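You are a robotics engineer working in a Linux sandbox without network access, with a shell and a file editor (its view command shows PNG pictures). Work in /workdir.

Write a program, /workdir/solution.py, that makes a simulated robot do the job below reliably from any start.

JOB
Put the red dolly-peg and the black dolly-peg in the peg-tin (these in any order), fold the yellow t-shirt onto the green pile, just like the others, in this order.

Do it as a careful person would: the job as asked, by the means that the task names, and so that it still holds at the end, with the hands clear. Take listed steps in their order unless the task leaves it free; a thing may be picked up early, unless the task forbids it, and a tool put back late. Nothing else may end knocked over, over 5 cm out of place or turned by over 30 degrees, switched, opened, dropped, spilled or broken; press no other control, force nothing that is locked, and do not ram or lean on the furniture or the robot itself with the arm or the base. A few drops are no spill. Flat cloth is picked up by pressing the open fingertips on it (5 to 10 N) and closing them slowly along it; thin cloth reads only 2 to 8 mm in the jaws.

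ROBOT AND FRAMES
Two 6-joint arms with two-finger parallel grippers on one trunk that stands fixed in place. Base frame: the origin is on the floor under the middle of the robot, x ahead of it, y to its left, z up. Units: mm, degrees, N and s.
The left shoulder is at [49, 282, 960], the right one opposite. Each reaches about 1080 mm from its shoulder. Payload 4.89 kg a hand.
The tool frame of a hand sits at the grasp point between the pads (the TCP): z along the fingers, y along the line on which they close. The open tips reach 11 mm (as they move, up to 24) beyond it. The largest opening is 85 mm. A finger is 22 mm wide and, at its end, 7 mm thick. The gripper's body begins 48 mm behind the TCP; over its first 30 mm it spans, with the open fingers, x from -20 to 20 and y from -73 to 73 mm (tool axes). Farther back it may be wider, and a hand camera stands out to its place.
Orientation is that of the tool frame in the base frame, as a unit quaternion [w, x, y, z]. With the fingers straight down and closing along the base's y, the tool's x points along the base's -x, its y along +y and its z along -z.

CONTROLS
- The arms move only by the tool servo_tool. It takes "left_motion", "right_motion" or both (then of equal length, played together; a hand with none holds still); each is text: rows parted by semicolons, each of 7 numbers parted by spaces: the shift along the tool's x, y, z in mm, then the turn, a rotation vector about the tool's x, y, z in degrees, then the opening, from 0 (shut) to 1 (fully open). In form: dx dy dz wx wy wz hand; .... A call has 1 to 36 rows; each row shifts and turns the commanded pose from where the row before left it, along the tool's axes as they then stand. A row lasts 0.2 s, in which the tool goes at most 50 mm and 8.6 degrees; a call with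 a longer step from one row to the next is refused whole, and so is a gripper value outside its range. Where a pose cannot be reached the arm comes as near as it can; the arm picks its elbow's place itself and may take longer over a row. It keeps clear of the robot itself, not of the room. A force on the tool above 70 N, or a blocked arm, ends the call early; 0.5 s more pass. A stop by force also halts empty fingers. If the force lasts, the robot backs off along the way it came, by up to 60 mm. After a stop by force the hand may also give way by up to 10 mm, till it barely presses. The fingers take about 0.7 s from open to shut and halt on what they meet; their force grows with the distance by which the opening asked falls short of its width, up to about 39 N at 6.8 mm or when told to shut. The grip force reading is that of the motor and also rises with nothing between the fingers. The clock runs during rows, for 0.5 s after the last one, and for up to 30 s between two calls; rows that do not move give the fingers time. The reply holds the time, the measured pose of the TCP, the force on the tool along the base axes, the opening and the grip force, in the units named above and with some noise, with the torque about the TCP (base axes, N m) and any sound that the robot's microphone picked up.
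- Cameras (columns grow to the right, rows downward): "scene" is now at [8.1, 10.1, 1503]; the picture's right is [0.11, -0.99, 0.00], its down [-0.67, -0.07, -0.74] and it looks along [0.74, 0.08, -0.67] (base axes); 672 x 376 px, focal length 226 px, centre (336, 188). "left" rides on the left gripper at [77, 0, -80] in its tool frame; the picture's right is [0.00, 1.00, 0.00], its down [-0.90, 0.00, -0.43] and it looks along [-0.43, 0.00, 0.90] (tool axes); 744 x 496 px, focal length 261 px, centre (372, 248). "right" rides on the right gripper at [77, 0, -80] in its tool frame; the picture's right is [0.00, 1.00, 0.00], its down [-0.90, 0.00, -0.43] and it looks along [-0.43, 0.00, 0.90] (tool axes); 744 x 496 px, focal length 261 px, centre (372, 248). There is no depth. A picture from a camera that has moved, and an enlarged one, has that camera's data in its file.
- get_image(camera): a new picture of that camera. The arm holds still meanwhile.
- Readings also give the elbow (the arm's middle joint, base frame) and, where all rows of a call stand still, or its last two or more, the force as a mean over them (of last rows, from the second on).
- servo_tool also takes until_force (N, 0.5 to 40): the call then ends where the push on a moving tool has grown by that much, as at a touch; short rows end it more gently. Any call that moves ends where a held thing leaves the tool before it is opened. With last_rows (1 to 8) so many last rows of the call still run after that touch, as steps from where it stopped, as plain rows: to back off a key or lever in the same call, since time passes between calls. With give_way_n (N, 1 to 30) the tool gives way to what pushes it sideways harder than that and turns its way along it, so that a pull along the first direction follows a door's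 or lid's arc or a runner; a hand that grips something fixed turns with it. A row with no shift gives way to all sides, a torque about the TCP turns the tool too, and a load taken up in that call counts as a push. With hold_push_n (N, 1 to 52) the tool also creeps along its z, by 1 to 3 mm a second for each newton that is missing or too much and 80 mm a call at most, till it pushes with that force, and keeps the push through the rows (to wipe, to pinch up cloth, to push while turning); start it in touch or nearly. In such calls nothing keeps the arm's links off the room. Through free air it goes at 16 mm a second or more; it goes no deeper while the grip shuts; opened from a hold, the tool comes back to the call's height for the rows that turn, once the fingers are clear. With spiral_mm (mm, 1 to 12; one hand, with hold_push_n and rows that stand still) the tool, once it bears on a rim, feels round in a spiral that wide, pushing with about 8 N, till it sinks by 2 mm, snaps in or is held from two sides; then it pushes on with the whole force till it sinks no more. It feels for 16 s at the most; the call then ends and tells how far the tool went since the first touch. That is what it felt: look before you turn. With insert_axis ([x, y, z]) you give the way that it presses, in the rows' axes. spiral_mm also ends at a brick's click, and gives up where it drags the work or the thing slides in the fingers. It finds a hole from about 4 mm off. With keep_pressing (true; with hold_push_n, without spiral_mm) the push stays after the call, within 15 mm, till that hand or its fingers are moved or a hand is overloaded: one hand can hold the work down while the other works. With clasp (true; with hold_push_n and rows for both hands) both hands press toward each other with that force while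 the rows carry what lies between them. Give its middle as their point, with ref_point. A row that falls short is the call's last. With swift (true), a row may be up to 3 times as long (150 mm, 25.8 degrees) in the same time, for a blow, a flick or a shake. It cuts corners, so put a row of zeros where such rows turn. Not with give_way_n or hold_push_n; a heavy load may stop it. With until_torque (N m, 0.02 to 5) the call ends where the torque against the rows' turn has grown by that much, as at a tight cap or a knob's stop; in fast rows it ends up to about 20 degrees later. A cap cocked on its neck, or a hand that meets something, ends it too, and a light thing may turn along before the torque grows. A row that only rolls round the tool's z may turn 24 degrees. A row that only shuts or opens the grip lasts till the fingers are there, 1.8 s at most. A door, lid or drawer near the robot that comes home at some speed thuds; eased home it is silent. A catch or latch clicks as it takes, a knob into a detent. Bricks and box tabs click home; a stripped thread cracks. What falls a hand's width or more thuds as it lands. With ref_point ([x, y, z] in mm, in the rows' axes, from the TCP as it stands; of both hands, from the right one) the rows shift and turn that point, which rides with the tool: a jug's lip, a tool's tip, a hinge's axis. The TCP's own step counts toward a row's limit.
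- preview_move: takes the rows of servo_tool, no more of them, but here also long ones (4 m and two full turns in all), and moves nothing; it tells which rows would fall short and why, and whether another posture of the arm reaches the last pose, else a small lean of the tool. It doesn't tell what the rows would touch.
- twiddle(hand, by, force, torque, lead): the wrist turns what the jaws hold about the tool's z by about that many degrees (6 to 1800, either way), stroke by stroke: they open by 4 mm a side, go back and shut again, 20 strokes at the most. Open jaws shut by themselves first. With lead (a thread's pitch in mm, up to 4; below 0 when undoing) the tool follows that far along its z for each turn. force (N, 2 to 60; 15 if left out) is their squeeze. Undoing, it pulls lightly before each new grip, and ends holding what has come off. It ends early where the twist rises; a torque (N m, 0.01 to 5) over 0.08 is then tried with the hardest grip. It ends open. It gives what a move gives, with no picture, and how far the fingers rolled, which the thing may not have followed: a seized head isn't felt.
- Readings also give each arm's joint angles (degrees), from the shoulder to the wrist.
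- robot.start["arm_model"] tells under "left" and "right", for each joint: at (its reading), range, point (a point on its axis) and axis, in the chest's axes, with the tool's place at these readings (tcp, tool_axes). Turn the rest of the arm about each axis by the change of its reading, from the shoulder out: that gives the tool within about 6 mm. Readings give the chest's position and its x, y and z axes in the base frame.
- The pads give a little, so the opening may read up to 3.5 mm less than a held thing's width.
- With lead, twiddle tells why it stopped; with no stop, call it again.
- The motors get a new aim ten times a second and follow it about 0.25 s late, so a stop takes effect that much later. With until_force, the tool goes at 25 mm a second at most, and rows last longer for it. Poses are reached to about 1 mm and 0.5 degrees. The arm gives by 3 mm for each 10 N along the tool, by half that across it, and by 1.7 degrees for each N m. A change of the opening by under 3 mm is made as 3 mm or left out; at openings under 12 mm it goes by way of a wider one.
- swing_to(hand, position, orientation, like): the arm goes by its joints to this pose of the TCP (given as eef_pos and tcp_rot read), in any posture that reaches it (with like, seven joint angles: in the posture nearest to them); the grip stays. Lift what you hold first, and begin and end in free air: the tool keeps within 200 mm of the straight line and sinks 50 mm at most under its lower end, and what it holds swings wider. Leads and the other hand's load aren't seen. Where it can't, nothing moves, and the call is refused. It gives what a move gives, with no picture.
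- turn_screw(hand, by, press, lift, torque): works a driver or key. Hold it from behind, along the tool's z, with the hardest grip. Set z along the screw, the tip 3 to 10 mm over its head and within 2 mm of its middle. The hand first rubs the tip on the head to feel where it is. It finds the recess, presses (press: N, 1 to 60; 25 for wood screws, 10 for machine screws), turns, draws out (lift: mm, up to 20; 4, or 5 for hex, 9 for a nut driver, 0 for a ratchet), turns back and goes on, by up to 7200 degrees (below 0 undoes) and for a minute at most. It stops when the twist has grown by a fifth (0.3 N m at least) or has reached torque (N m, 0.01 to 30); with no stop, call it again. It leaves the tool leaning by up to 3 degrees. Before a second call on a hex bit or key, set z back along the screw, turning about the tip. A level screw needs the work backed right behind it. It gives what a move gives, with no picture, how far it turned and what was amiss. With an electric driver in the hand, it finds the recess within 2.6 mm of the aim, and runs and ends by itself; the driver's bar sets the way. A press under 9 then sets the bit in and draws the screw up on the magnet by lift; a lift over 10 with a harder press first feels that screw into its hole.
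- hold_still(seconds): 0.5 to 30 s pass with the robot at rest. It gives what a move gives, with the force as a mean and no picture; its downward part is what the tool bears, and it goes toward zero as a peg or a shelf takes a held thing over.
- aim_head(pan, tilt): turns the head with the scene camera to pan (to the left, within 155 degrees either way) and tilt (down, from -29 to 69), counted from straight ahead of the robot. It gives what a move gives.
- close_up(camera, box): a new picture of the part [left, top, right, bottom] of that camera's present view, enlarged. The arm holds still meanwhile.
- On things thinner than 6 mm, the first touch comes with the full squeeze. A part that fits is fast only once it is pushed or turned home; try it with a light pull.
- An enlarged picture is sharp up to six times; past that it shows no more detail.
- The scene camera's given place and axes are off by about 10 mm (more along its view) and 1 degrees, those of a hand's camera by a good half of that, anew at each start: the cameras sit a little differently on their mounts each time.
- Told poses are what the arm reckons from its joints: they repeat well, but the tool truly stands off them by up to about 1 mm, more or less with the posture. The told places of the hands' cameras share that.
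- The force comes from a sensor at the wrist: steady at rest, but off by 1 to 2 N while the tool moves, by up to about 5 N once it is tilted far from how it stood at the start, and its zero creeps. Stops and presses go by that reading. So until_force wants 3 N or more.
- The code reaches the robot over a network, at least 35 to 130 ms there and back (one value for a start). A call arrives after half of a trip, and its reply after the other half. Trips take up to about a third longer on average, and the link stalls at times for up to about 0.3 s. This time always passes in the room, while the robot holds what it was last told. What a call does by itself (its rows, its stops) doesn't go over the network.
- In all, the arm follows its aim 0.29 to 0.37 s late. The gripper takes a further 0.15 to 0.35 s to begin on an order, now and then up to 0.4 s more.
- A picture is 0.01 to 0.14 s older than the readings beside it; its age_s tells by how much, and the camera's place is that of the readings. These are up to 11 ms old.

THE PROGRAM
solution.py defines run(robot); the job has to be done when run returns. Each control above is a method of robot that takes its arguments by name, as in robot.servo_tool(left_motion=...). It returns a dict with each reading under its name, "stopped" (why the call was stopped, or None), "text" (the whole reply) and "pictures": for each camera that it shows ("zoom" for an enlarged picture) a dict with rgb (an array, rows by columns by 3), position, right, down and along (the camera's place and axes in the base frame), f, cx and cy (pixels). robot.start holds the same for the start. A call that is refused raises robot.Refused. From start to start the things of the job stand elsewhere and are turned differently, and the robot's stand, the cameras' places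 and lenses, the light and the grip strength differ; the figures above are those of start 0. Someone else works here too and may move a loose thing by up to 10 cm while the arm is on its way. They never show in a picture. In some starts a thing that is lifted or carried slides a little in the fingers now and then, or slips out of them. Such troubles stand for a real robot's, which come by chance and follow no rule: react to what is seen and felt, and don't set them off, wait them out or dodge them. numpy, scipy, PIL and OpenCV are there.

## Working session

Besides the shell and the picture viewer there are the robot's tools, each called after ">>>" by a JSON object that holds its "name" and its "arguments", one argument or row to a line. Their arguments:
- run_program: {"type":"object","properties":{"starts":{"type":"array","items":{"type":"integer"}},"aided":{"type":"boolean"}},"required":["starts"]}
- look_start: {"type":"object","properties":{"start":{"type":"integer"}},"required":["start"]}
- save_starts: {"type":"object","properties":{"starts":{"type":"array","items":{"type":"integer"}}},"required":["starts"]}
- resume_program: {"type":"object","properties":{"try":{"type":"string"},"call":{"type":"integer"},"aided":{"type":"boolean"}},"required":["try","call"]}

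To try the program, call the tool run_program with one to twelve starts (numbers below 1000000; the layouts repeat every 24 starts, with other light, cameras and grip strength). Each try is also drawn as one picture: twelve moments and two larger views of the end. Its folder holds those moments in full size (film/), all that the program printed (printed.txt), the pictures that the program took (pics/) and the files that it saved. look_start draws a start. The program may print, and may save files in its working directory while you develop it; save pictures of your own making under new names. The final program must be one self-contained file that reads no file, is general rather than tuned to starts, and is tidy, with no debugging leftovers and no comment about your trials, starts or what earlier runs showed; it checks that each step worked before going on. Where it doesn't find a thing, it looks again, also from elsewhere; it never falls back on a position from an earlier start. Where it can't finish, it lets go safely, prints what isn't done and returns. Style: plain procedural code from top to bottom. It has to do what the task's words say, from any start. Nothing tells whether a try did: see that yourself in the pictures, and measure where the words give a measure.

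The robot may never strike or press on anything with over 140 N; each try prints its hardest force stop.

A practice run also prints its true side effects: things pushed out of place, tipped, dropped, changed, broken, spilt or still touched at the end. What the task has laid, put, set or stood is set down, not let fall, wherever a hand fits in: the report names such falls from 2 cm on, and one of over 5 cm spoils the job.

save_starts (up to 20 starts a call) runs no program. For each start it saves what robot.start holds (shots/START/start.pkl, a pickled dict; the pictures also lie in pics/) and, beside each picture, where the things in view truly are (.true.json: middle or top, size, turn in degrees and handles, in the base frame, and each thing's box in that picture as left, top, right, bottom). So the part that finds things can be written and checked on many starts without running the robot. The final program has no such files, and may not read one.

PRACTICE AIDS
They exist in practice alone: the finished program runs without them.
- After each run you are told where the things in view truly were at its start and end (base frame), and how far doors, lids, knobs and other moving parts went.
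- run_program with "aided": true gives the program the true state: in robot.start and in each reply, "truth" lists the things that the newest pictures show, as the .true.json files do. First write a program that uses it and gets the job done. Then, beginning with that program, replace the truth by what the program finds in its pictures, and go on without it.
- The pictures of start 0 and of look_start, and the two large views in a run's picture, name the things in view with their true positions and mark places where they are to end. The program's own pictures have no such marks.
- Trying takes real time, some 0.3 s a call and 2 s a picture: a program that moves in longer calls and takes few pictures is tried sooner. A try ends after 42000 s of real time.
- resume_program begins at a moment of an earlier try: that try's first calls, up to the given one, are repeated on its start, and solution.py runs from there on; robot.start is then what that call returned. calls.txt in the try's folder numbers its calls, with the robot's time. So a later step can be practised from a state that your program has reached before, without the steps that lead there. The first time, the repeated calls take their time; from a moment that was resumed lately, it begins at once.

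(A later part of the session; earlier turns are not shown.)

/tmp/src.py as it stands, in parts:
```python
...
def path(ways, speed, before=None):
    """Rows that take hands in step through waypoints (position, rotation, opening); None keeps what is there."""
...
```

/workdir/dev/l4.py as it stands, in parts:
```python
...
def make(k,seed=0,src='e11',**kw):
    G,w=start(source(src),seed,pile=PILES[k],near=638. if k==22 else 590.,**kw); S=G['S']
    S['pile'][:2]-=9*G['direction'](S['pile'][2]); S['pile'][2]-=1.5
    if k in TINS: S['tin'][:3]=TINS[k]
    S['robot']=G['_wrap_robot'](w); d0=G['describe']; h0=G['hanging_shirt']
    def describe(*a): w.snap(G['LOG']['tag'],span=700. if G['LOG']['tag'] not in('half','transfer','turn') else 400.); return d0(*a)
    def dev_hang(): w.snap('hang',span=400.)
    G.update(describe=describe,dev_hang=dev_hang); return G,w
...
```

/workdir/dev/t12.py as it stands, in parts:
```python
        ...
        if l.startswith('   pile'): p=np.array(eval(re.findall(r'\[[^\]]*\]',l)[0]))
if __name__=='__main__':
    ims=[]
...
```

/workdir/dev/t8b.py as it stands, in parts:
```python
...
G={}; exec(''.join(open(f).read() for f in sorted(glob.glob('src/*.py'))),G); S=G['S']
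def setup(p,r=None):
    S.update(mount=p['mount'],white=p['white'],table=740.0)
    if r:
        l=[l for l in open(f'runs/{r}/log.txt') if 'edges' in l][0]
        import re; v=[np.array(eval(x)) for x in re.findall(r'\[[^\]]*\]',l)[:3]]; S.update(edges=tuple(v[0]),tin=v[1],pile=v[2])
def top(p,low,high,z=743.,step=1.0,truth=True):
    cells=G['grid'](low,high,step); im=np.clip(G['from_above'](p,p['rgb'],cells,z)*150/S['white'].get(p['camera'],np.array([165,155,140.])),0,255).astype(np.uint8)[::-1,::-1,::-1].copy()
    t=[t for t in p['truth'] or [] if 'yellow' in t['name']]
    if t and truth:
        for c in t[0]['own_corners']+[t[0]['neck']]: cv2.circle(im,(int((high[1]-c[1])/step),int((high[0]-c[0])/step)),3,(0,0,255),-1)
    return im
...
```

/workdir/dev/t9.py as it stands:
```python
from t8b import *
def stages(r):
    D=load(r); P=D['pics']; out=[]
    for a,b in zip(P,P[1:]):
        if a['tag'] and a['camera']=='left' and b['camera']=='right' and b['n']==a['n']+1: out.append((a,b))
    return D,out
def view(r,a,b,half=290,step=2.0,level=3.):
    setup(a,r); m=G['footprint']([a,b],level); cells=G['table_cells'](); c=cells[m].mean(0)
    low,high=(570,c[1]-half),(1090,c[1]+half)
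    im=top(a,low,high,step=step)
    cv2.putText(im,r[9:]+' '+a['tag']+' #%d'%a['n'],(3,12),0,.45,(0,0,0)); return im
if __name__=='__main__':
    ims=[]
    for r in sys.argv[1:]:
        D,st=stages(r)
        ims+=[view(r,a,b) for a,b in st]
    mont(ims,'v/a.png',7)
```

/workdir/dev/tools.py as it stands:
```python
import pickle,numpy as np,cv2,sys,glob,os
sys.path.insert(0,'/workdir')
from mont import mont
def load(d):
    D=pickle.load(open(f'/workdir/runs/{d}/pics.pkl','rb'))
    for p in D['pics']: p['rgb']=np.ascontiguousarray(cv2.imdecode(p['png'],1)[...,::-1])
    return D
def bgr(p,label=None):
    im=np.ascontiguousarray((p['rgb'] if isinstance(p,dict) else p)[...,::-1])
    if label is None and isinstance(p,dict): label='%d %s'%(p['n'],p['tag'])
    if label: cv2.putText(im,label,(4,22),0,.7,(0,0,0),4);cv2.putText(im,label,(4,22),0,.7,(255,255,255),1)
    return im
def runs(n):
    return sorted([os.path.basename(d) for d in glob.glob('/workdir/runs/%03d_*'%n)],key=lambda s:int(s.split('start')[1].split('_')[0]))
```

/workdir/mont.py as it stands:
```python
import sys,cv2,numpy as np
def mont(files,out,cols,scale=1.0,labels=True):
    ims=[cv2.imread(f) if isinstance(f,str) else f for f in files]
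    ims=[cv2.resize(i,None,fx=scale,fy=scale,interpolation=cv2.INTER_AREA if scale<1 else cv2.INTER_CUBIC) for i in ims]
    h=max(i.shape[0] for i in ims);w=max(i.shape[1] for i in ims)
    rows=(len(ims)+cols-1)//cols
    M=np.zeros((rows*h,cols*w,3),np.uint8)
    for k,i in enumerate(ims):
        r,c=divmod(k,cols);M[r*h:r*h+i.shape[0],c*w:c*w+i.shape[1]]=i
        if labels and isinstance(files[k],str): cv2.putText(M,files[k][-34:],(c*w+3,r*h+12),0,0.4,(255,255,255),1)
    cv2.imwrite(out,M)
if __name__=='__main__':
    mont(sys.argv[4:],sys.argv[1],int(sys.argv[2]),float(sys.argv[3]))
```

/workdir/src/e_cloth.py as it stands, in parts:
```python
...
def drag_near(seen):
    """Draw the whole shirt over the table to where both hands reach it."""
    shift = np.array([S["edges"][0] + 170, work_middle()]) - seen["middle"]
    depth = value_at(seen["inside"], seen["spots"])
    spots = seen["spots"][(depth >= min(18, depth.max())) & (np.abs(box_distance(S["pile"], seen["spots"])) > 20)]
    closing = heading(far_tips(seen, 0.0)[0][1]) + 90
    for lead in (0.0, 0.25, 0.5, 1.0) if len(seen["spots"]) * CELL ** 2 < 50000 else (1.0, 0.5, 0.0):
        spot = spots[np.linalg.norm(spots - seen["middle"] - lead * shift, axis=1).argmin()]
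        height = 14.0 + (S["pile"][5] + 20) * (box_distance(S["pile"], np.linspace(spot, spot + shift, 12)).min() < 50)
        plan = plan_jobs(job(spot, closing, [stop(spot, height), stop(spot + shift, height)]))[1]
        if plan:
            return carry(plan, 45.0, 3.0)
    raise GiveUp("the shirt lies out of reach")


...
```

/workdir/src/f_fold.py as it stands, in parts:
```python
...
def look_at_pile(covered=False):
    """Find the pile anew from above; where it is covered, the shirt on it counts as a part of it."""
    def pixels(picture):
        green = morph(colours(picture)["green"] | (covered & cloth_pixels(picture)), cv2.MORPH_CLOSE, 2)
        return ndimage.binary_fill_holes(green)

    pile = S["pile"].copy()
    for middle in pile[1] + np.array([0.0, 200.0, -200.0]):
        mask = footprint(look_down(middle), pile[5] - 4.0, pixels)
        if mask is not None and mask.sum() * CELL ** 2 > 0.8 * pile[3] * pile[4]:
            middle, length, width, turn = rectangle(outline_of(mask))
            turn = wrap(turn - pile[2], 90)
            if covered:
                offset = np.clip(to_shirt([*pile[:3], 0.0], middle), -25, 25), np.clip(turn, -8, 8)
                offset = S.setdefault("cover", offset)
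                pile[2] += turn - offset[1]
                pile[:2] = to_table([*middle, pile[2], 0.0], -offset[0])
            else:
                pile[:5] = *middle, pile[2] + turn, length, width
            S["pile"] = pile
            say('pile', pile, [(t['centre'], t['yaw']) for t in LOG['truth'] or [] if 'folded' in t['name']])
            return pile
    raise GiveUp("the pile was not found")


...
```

View /workdir/runs/014_start0/film.png

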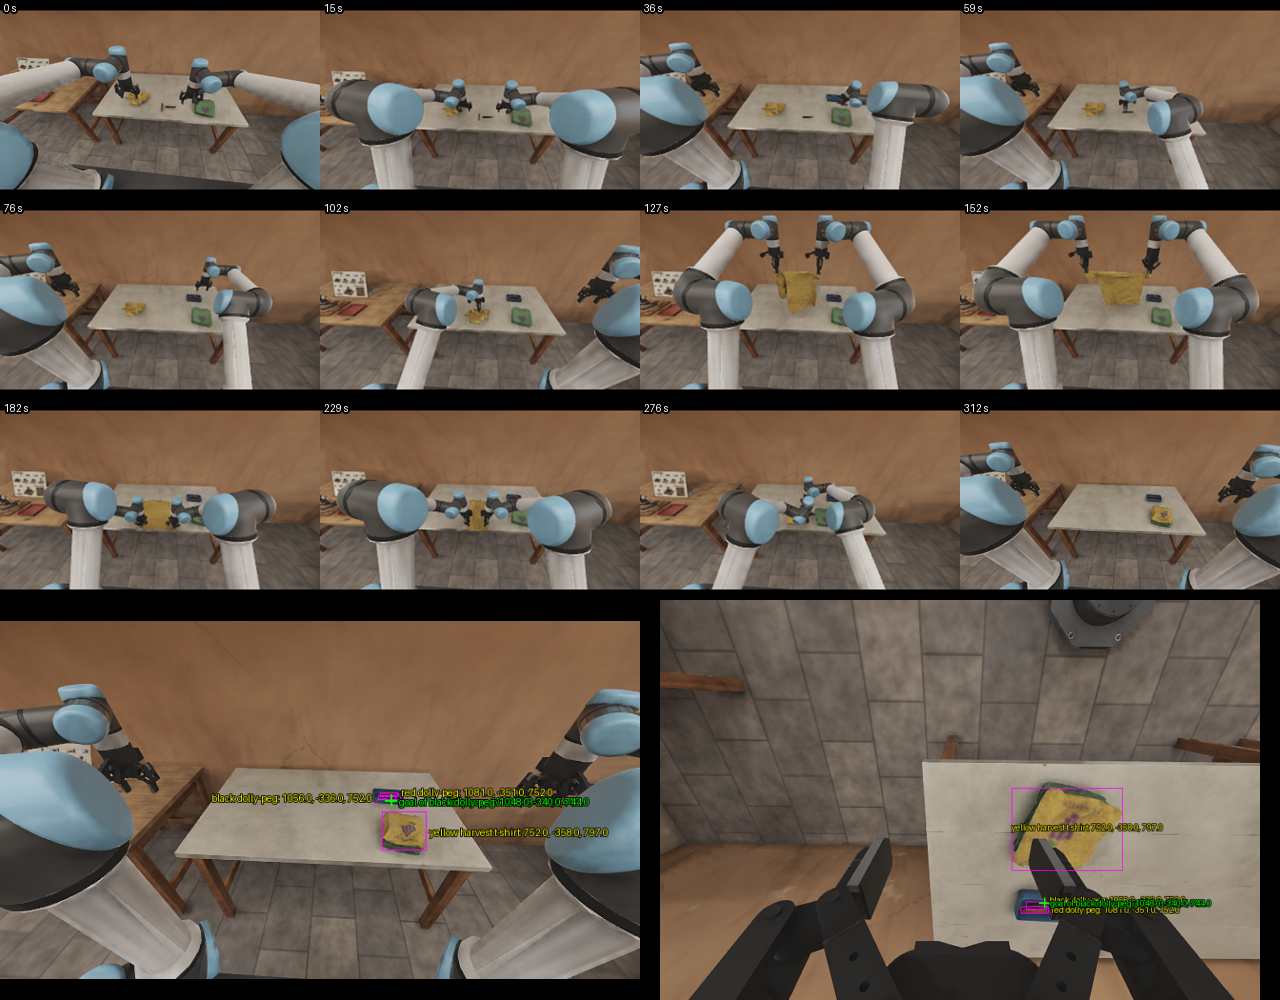

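```bash
cd /workdir && cat > dev/times.py <<'EOF'
import re,sys
sys.path.insert(0,'dev')
from tools import runs
for r in runs(int(sys.argv[1])):
    out=[['pegs',0]]
    for l in open(f'runs/{r}/log.txt'):
        if l.startswith('   =='): out.append([l.split()[1],0])
        m=re.search(r' real (\d+) ',l)
        if m: out[-1][1]+=int(m.group(1))
    print(r,' '.join('%s %d'%tuple(o) for o in out))
EOF
python3 dev/times.py 14; awk '/== hem/{f=1} /== fetch/{f=0} f' runs/014_start5/log.txt | grep -v "get_image\|close_up" | cut -c1-200
```

```text
014_start0 pegs 235 room 0 heap 10 tips 1438 tips 996 sleeves 756 hem 685 side1 360 side-1 326 half 680 fetch 49 transfer 614 home 82
014_start1 pegs 260 room 0 heap 16 tips 963 tips 820 sleeves 855 hem 940 side1 426 side-1 384 half 493 fetch 42 transfer 755 home 111
014_start2 pegs 238 room 36 heap 17 tips 1160 tips 761 sleeves 770 hem 706 sleeves 722 side1 400 side-1 564 half 732 fetch 51 transfer 521 home 62
014_start5 pegs 273 room 0 heap 15 tips 1121 sleeves 962 hem 1016 side1 453 side-1 663 half 579 fetch 40 transfer 644 home 205
014_start6 pegs 254 room 0 heap 10 tips 1170 tips 803 sleeves 715 hem 693 side1 414 side-1 356 half 593 fetch 48 transfer 647 home 223
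014_start7 pegs 257 room 40 heap 24 tips 1093 tips 873 sleeves 713 hem 558 side1 420 side-1 463 half 709 fetch 39 transfer 799 home 212
014_start9 pegs 236 room 0 heap 11 tips 1116 sleeves 931 hem 804 side1 360 side-1 378 half 379 fetch 63 transfer 638 home 188
014_start13 pegs 248 room 0 heap 11 tips 1065 sleeves 847 hem 1014 side1 423 side-1 494 half 622 fetch 57 transfer 1323 home 123
014_start16 pegs 250 room 39 heap 19 tips 1236 tips 876 sleeves 729 hem 733 side1 387 side-1 309 half 471 fetch 39 transfer 26 home 40
014_start19 pegs 413 room 70 heap 29 tips 1191 tips 854 sleeves 641 hem 1031 side1 364 side-1 428 half 772 fetch 40 transfer 593 home 59
014_start22 pegs 233 room 42 heap 19 tips 1075 tips 809 sleeves 766 hem 876 side1 502 side-1 394 half 537 fetch 42 transfer 692 home 150
014_start23 pegs 236 room 44 heap 21 tips 1174 tips 808 sleeves 595 hem 905 side1 316 side-1 345 half 609 fetch 36 transfer 570 home 104
   == hem
   cost 133.7 [[628.1, 142.5], [648.4, -159.1]] {'left': ([648.0, 125.0], 49, 0), 'right': ([666.0, -140.0], -42, 4)}
#85 t=141.0 real 7 rows 5 {'swift': True} l [647.9, 127.6, 832.5] F[0.6, 0.3, 0.6] w33.3 g0 r [667.5, -141.6, 833.8] F[0.4, -0.4, 0.1] w33.6 g0 
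#86 t=146.0 real 167 rows 14  l [648.8, 127.4, 766.6] F[-1.0, 0.3, 7.4] w3.9 g8 r [667.7, -141.3, 766.0] F[0.8, 0.5, 2.6] w2.0 g39 
#87 t=148.0 real 78 rows 3  r [667.6, -141.3, 771.5] F[0.6, 0.0, 0.2] w43.7 g0 
#88 t=151.4 real 142 rows 11  r [667.1, -141.1, 765.7] F[1.9, 1.6, 2.6] w3.1 g39 
#89 t=153.3 real 87 rows 2  l [648.8, 127.1, 766.9] F[-0.2, -0.6, 3.0] w3.1 g39 
#90 t=156.1 real 89 rows 10 {'swift': True} l [719.7, 191.6, 1233.4] F[0.3, -0.6, -0.3] w3.1 g39 r [719.1, -72.1, 1235.3] F[0.4, -0.4, -0.6] w3.1 g39 
#91 t=157.7 real 47 rows 27 {'until_force': 3.2} l [720.3, 204.3, 1233.1] F[0.4, -3.1, 0.2] w3.1 g39 r [719.7, -84.0, 1235.8] F[1.8, 2.9, -0.1] w3.1 g39 stopped in row 5 (right hand): the force on the
   lay (array([620.,  60.]), np.float64(180.0)) 279.6 361.5 True
#93 t=165.9 real 260 rows 36  l [622.2, 202.3, 766.7] F[0.1, -1.3, 6.8] w3.1 g38 r [620.6, -80.7, 765.8] F[1.2, 1.6, 3.7] w3.1 g39 
#94 t=170.3 real 134 rows 7  l [621.5, 202.1, 833.0] F[0.4, -0.3, -0.8] w33.9 g0 r [620.3, -80.9, 833.1] F[0.7, -0.4, 0.2] w33.9 g0 
#95 t=172.3 real 5 rows 6 {'swift': True} l [730.1, 210.3, 1131.2] F[-0.4, -0.8, -0.3] w84.8 g0 r [729.6, -91.2, 1131.4] F[1.4, 0.2, -0.3] w85.1 g0 
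   fit [574.0, 54.8, 359.5, 0.0, 317.0, 14.7] 1.6 8.0 0
   == side1
   side 1 0.0 180.1 {'right': ([156.0, 34.0], -1, 0), 'left': ([174.0, 329.0], -1, 30)}
#98 t=175.2 real 8 rows 7 {'swift': True} l [910.8, 227.4, 834.7] F[0.3, 0.3, 0.7] w30.5 g0 r [613.6, 208.6, 832.5] F[0.3, -0.4, -0.1] w30.0 g0 
#99 t=179.1 real 132 rows 14  l [912.2, 227.7, 769.0] F[-0.3, -1.3, 5.8] w5.9 g9 r [614.5, 208.4, 765.4] F[0.8, -0.4, 4.4] w2.5 g39 
#100 t=181.8 real 165 rows 2  l [912.0, 227.3, 770.3] F[-0.1, -0.7, 2.0] w4.5 g39 
#101 t=185.8 real 142 rows 13  l [875.4, 25.7, 841.4] F[-1.5, -1.2, 0.1] w28.3 g0 r [606.6, 32.8, 836.6] F[0.8, 0.2, 0.7] w28.0 g0 
#102 t=187.9 real 6 rows 6 {'swift': True} l [729.5, 200.5, 1131.7] F[0.5, -1.3, 0.2] w85.1 g0 r [729.3, -100.5, 1130.7] F[0.7, 0.9, 0.2] w85.1 g0 
   True [95.7, 96.1, 95.6, 94.9, 93.9, 91.6, 90.2, 90.4, 88.8]
   == side-1
   side -1 0.0 179.8 {'left': ([-127.0, 33.0], -1, 0), 'right': ([-204.0, 322.0], -1, 32)}
#105 t=190.8 real 7 rows 7 {'swift': True} l [602.4, -69.7, 831.7] F[0.1, -0.7, 0.5] w30.0 g0 r [888.5, -153.2, 834.6] F[-0.1, -0.6, 0.0] w29.7 g0 
#106 t=204.6 real 424 rows 14  l [603.9, -69.5, 766.2] F[0.4, 1.3, 9.7] w4.5 g7 r [887.9, -153.1, 766.0] F[0.8, 0.0, 0.6] w3.1 g39 
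#107 t=207.0 real 89 rows 2  l [603.9, -69.4, 767.1] F[0.6, 0.7, 1.2] w2.8 g38 
#108 t=211.1 real 133 rows 14  l [607.0, 47.6, 836.8] F[2.3, 0.1, 0.2] w27.7 g0 r [864.3, 75.5, 846.5] F[3.3, 0.4, 1.9] w28.3 g0 
#109 t=213.3 real 10 rows 6 {'swift': True} l [729.4, 167.7, 1130.6] F[0.3, -0.1, 0.1] w85.1 g0 r [729.8, -134.0, 1131.4] F[0.6, 0.7, 0.3] w85.1 g0 
   True [89.4, 89.7, 89.3, 88.9, 87.5, 88.5, 87.8, 91.5, 93.4]
   == half
   half 10.6 431.1 0.4 -2.4 135.0 166.7 {'right': ([-64.0, 22.0], 89, 32), 'left': ([64.0, 18.0], -91, 28)}
#112 t=219.0 real 17 rows 7 {'swift': True} l [595.4, 125.0, 836.0] F[1.2, 0.4, 0.5] w33.9 g0 r [593.0, -14.9, 836.4] F[0.4, -0.6, 0.4] w34.4 g0 
#113 t=228.2 real 286 rows 14  l [596.4, 125.4, 768.5] F[0.6, 0.4, 3.3] w3.6 g8 r [594.0, -14.8, 768.2] F[0.6, -0.1, 2.0] w3.9 g15 
#114 t=229.7 real 58 rows 2  l [595.9, 125.3, 768.5] F[0.9, 0.3, 2.8] w2.8 g39 
#115 t=235.5 real 201 rows 23  l [838.7, 143.3, 849.0] F[1.9, 0.3, -0.5] w27.7 g0 r [829.5, -50.2, 847.4] F[-1.7, -0.5, -1.8] w27.7 g0 
#116 t=238.0 real 17 rows 9 {'swift': True} l [730.3, 204.1, 1131.2] F[0.0, -0.2, 0.5] w85.1 g0 r [730.5, -97.6, 1130.5] F[1.4, 0.2, 0.3] w85.1 g0 
   packet True [646.4, 62.2, 357.8, 0.0, 224.7, 187.1]
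```

```bash
cd /workdir && grep -h "   side \|   half " runs/014_start{0,22,23,7}/log.txt | cut -c1-200; cat > dev/t17.py <<'EOF'
from t9 import *
ims=[]
for r in sys.argv[1:]:
    D,st=stages(r); lie=D['data']['lie']; c=G['to_table'](lie,(0,330))
    for tg in ('side1','side-1'):
        a,b=[s for s in st if s[0]['tag']==tg][-1]; setup(a,r)
        ims.append(top(a if tg=='side1' else b,c-(125,150),c+(124.9,149.9),z=755.,step=.66)); cv2.putText(ims[-1],r[4:]+tg,(3,12),0,.45,(0,0,0))
mont(ims,'v/a.png',4)
EOF
python3 dev/t17.py 014_start0 014_start22 014_start23 014_start7 014_start5 014_start6
```

```text
   side 1 0.0 172.5 {'right': ([151.0, 37.0], 3, 0), 'left': ([139.0, 309.0], 3, 16)}
   side -1 0.0 186.7 {'left': ([-130.0, 44.0], 3, 0), 'right': ([-208.0, 308.0], 3, 18)}
   half 13.4 436.0 -0.6 -0.3 138.8 166.9 {'right': ([-65.0, 26.0], 93, 36), 'left': ([63.0, 22.0], -87, 24)}
   side 1 0.0 191.6 {'right': ([147.0, 37.0], 0, 0), 'left': ([209.0, 308.0], 0, 24)}
   side -1 0.0 200.4 {'left': ([-137.0, 31.0], 0, 0), 'right': ([-179.0, 302.0], 15, 30)}
   half 7.7 429.1 -0.3 2.3 131.2 179.8 {'right': ([-64.0, 20.0], 90, 44), 'left': ([64.0, 18.0], -90, 34)}
   side 1 0.0 170.5 {'right': ([152.0, 35.0], 0, 0), 'left': ([178.0, 283.0], 0, 16)}
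   side -1 0.0 175.8 {'left': ([-134.0, 42.0], 0, 0), 'right': ([-202.0, 287.0], 0, 26)}
   half 14.2 432.8 -0.0 -7.9 133.9 166.2 {'right': ([-64.0, 24.0], 90, 32), 'left': ([64.0, 22.0], -90, 26)}
   side 1 0.0 179.4 {'right': ([153.0, 29.0], 2, 0), 'left': ([187.0, 303.0], 2, 18)}
   side -1 0.0 180.7 {'left': ([-137.0, 36.0], 2, 0), 'right': ([-197.0, 308.0], 2, 22)}
   half 9.4 429.4 -1.7 19.0 136.1 166.6 {'right': ([-66.0, 21.0], 92, 32), 'left': ([62.0, 16.0], -88, 28)}
```

View /workdir/v/a.png

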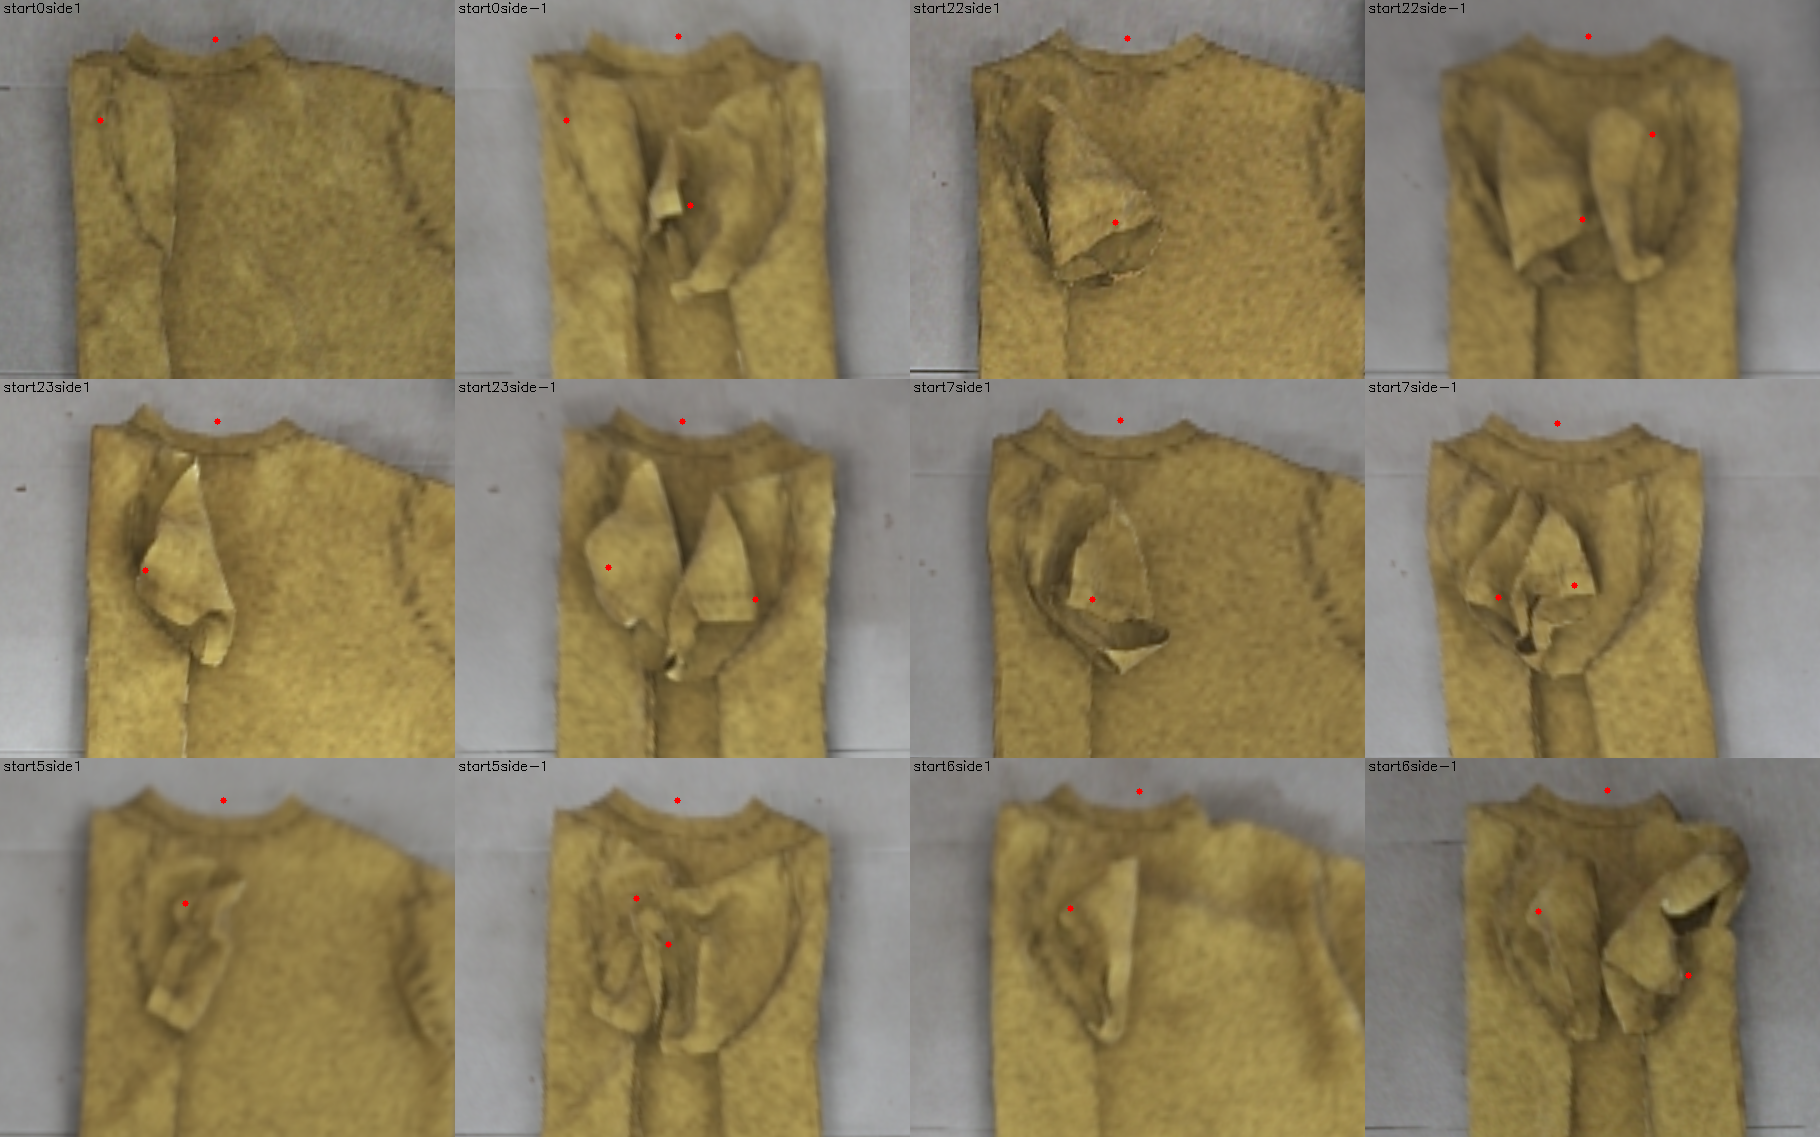

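```bash
cd /workdir && cat > dev/t18.py <<'EOF'
from t9 import *
ims=[]; tags=sys.argv[2].split(',')
for r in runs(int(sys.argv[1])):
    D,st=stages(r)
    for a,b in [s for s in st if s[0]['tag'] in tags]: ims.append(view(r,a,b,step=1.7))
mont(ims,'v/a.png',5)
EOF
python3 dev/t18.py 14 sleeves
```

```text
(no output)
```

View /workdir/v/a.png

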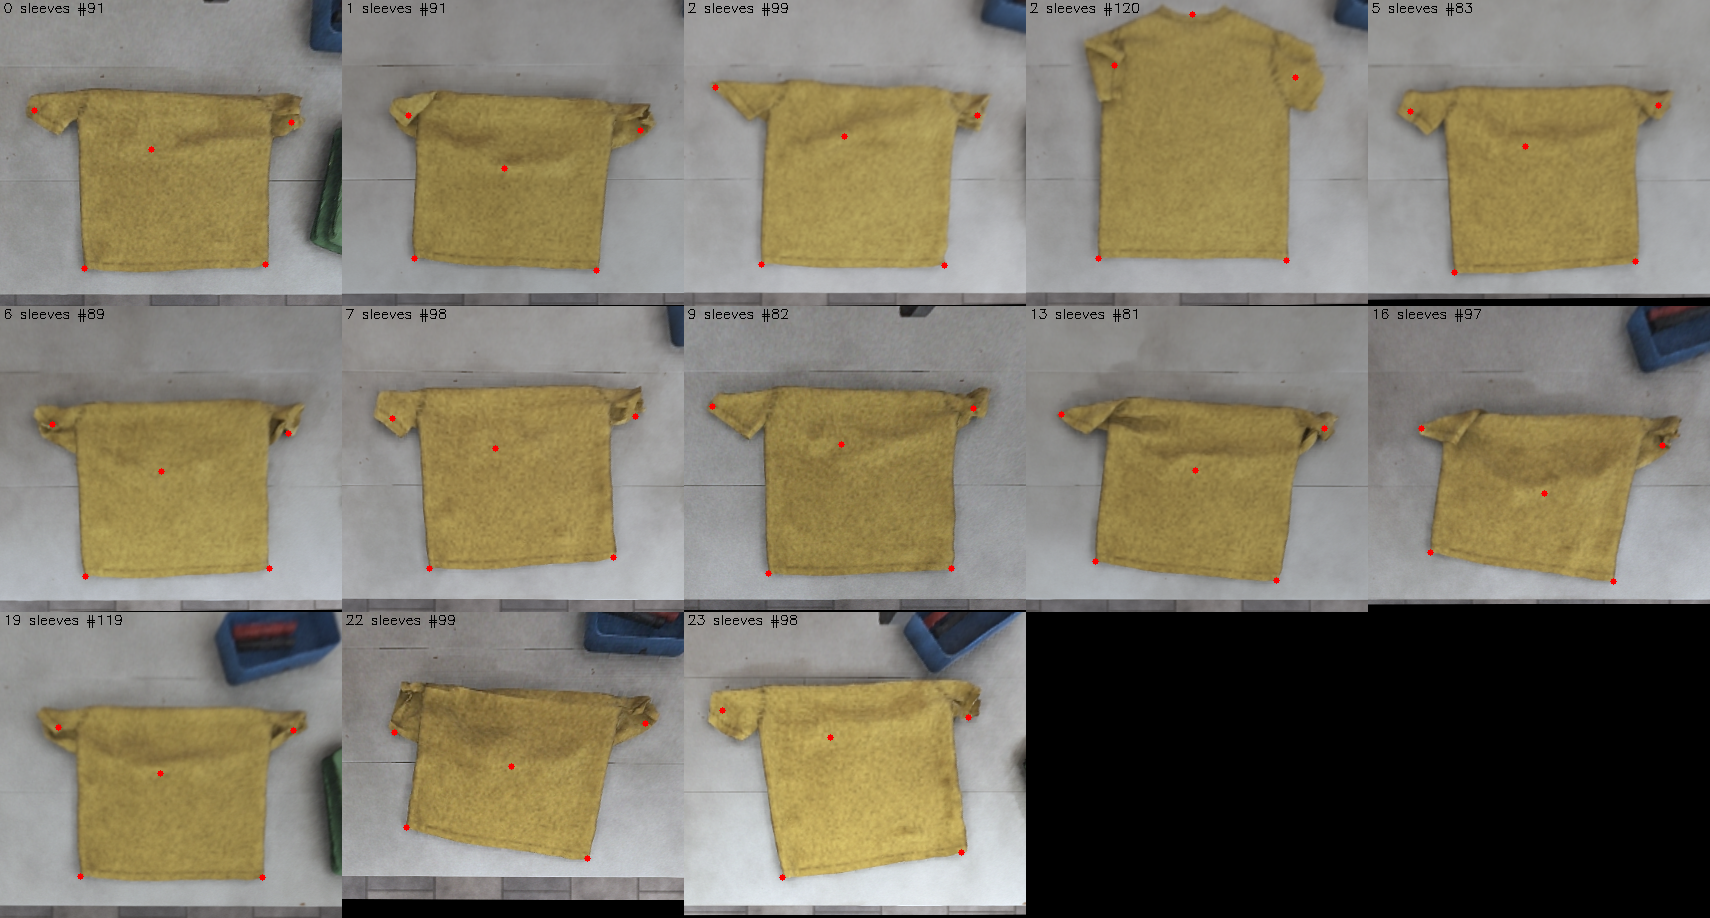

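```bash
cd /workdir && cat > dev/t19.py <<'EOF'
from t12 import *
def hmap(r,a,b,level,base):
    setup(a,r); seen=G['describe']([a,b],level,base); c=(seen['spots'].max(0)+seen['spots'].min(0))/2
    cells=G['grid'](c-140,c+139.9,1.0); h=G['value_at'](seen['height'],cells)[::-1,::-1]
    im=cv2.applyColorMap(np.clip(h*255/50,0,255).astype(np.uint8),cv2.COLORMAP_TURBO)
    H=G['value_at'](seen['height'],seen['spots'][G['value_at'](seen['inside'],seen['spots'])>8])
    t=[t for t in b['truth'] or [] if 'yellow' in t['name']]
    cv2.putText(im,'%s %s'%(r[9:],np.percentile(H,(10,50,90,99)).round().astype(int))+(' T%d'%(t[0]['top_z']-740-base) if t else ''),(3,12),0,.45,(255,255,255)); return im
if __name__=='__main__':
  ims=[]
  for r in sys.argv[1:]:
    D,st=stages(r)
    for tg,base in (('half',0.),('transfer',42.)):
        s=[s for s in st if s[0]['tag']==tg]
        if s: ims.append(hmap(r,*s[-1],12.,base))
  mont(ims,'v/a.png',6)
EOF
python3 dev/t19.py 014_start{0,6,22,1,13,5,7,9,23}
```

```text
(no output)
```

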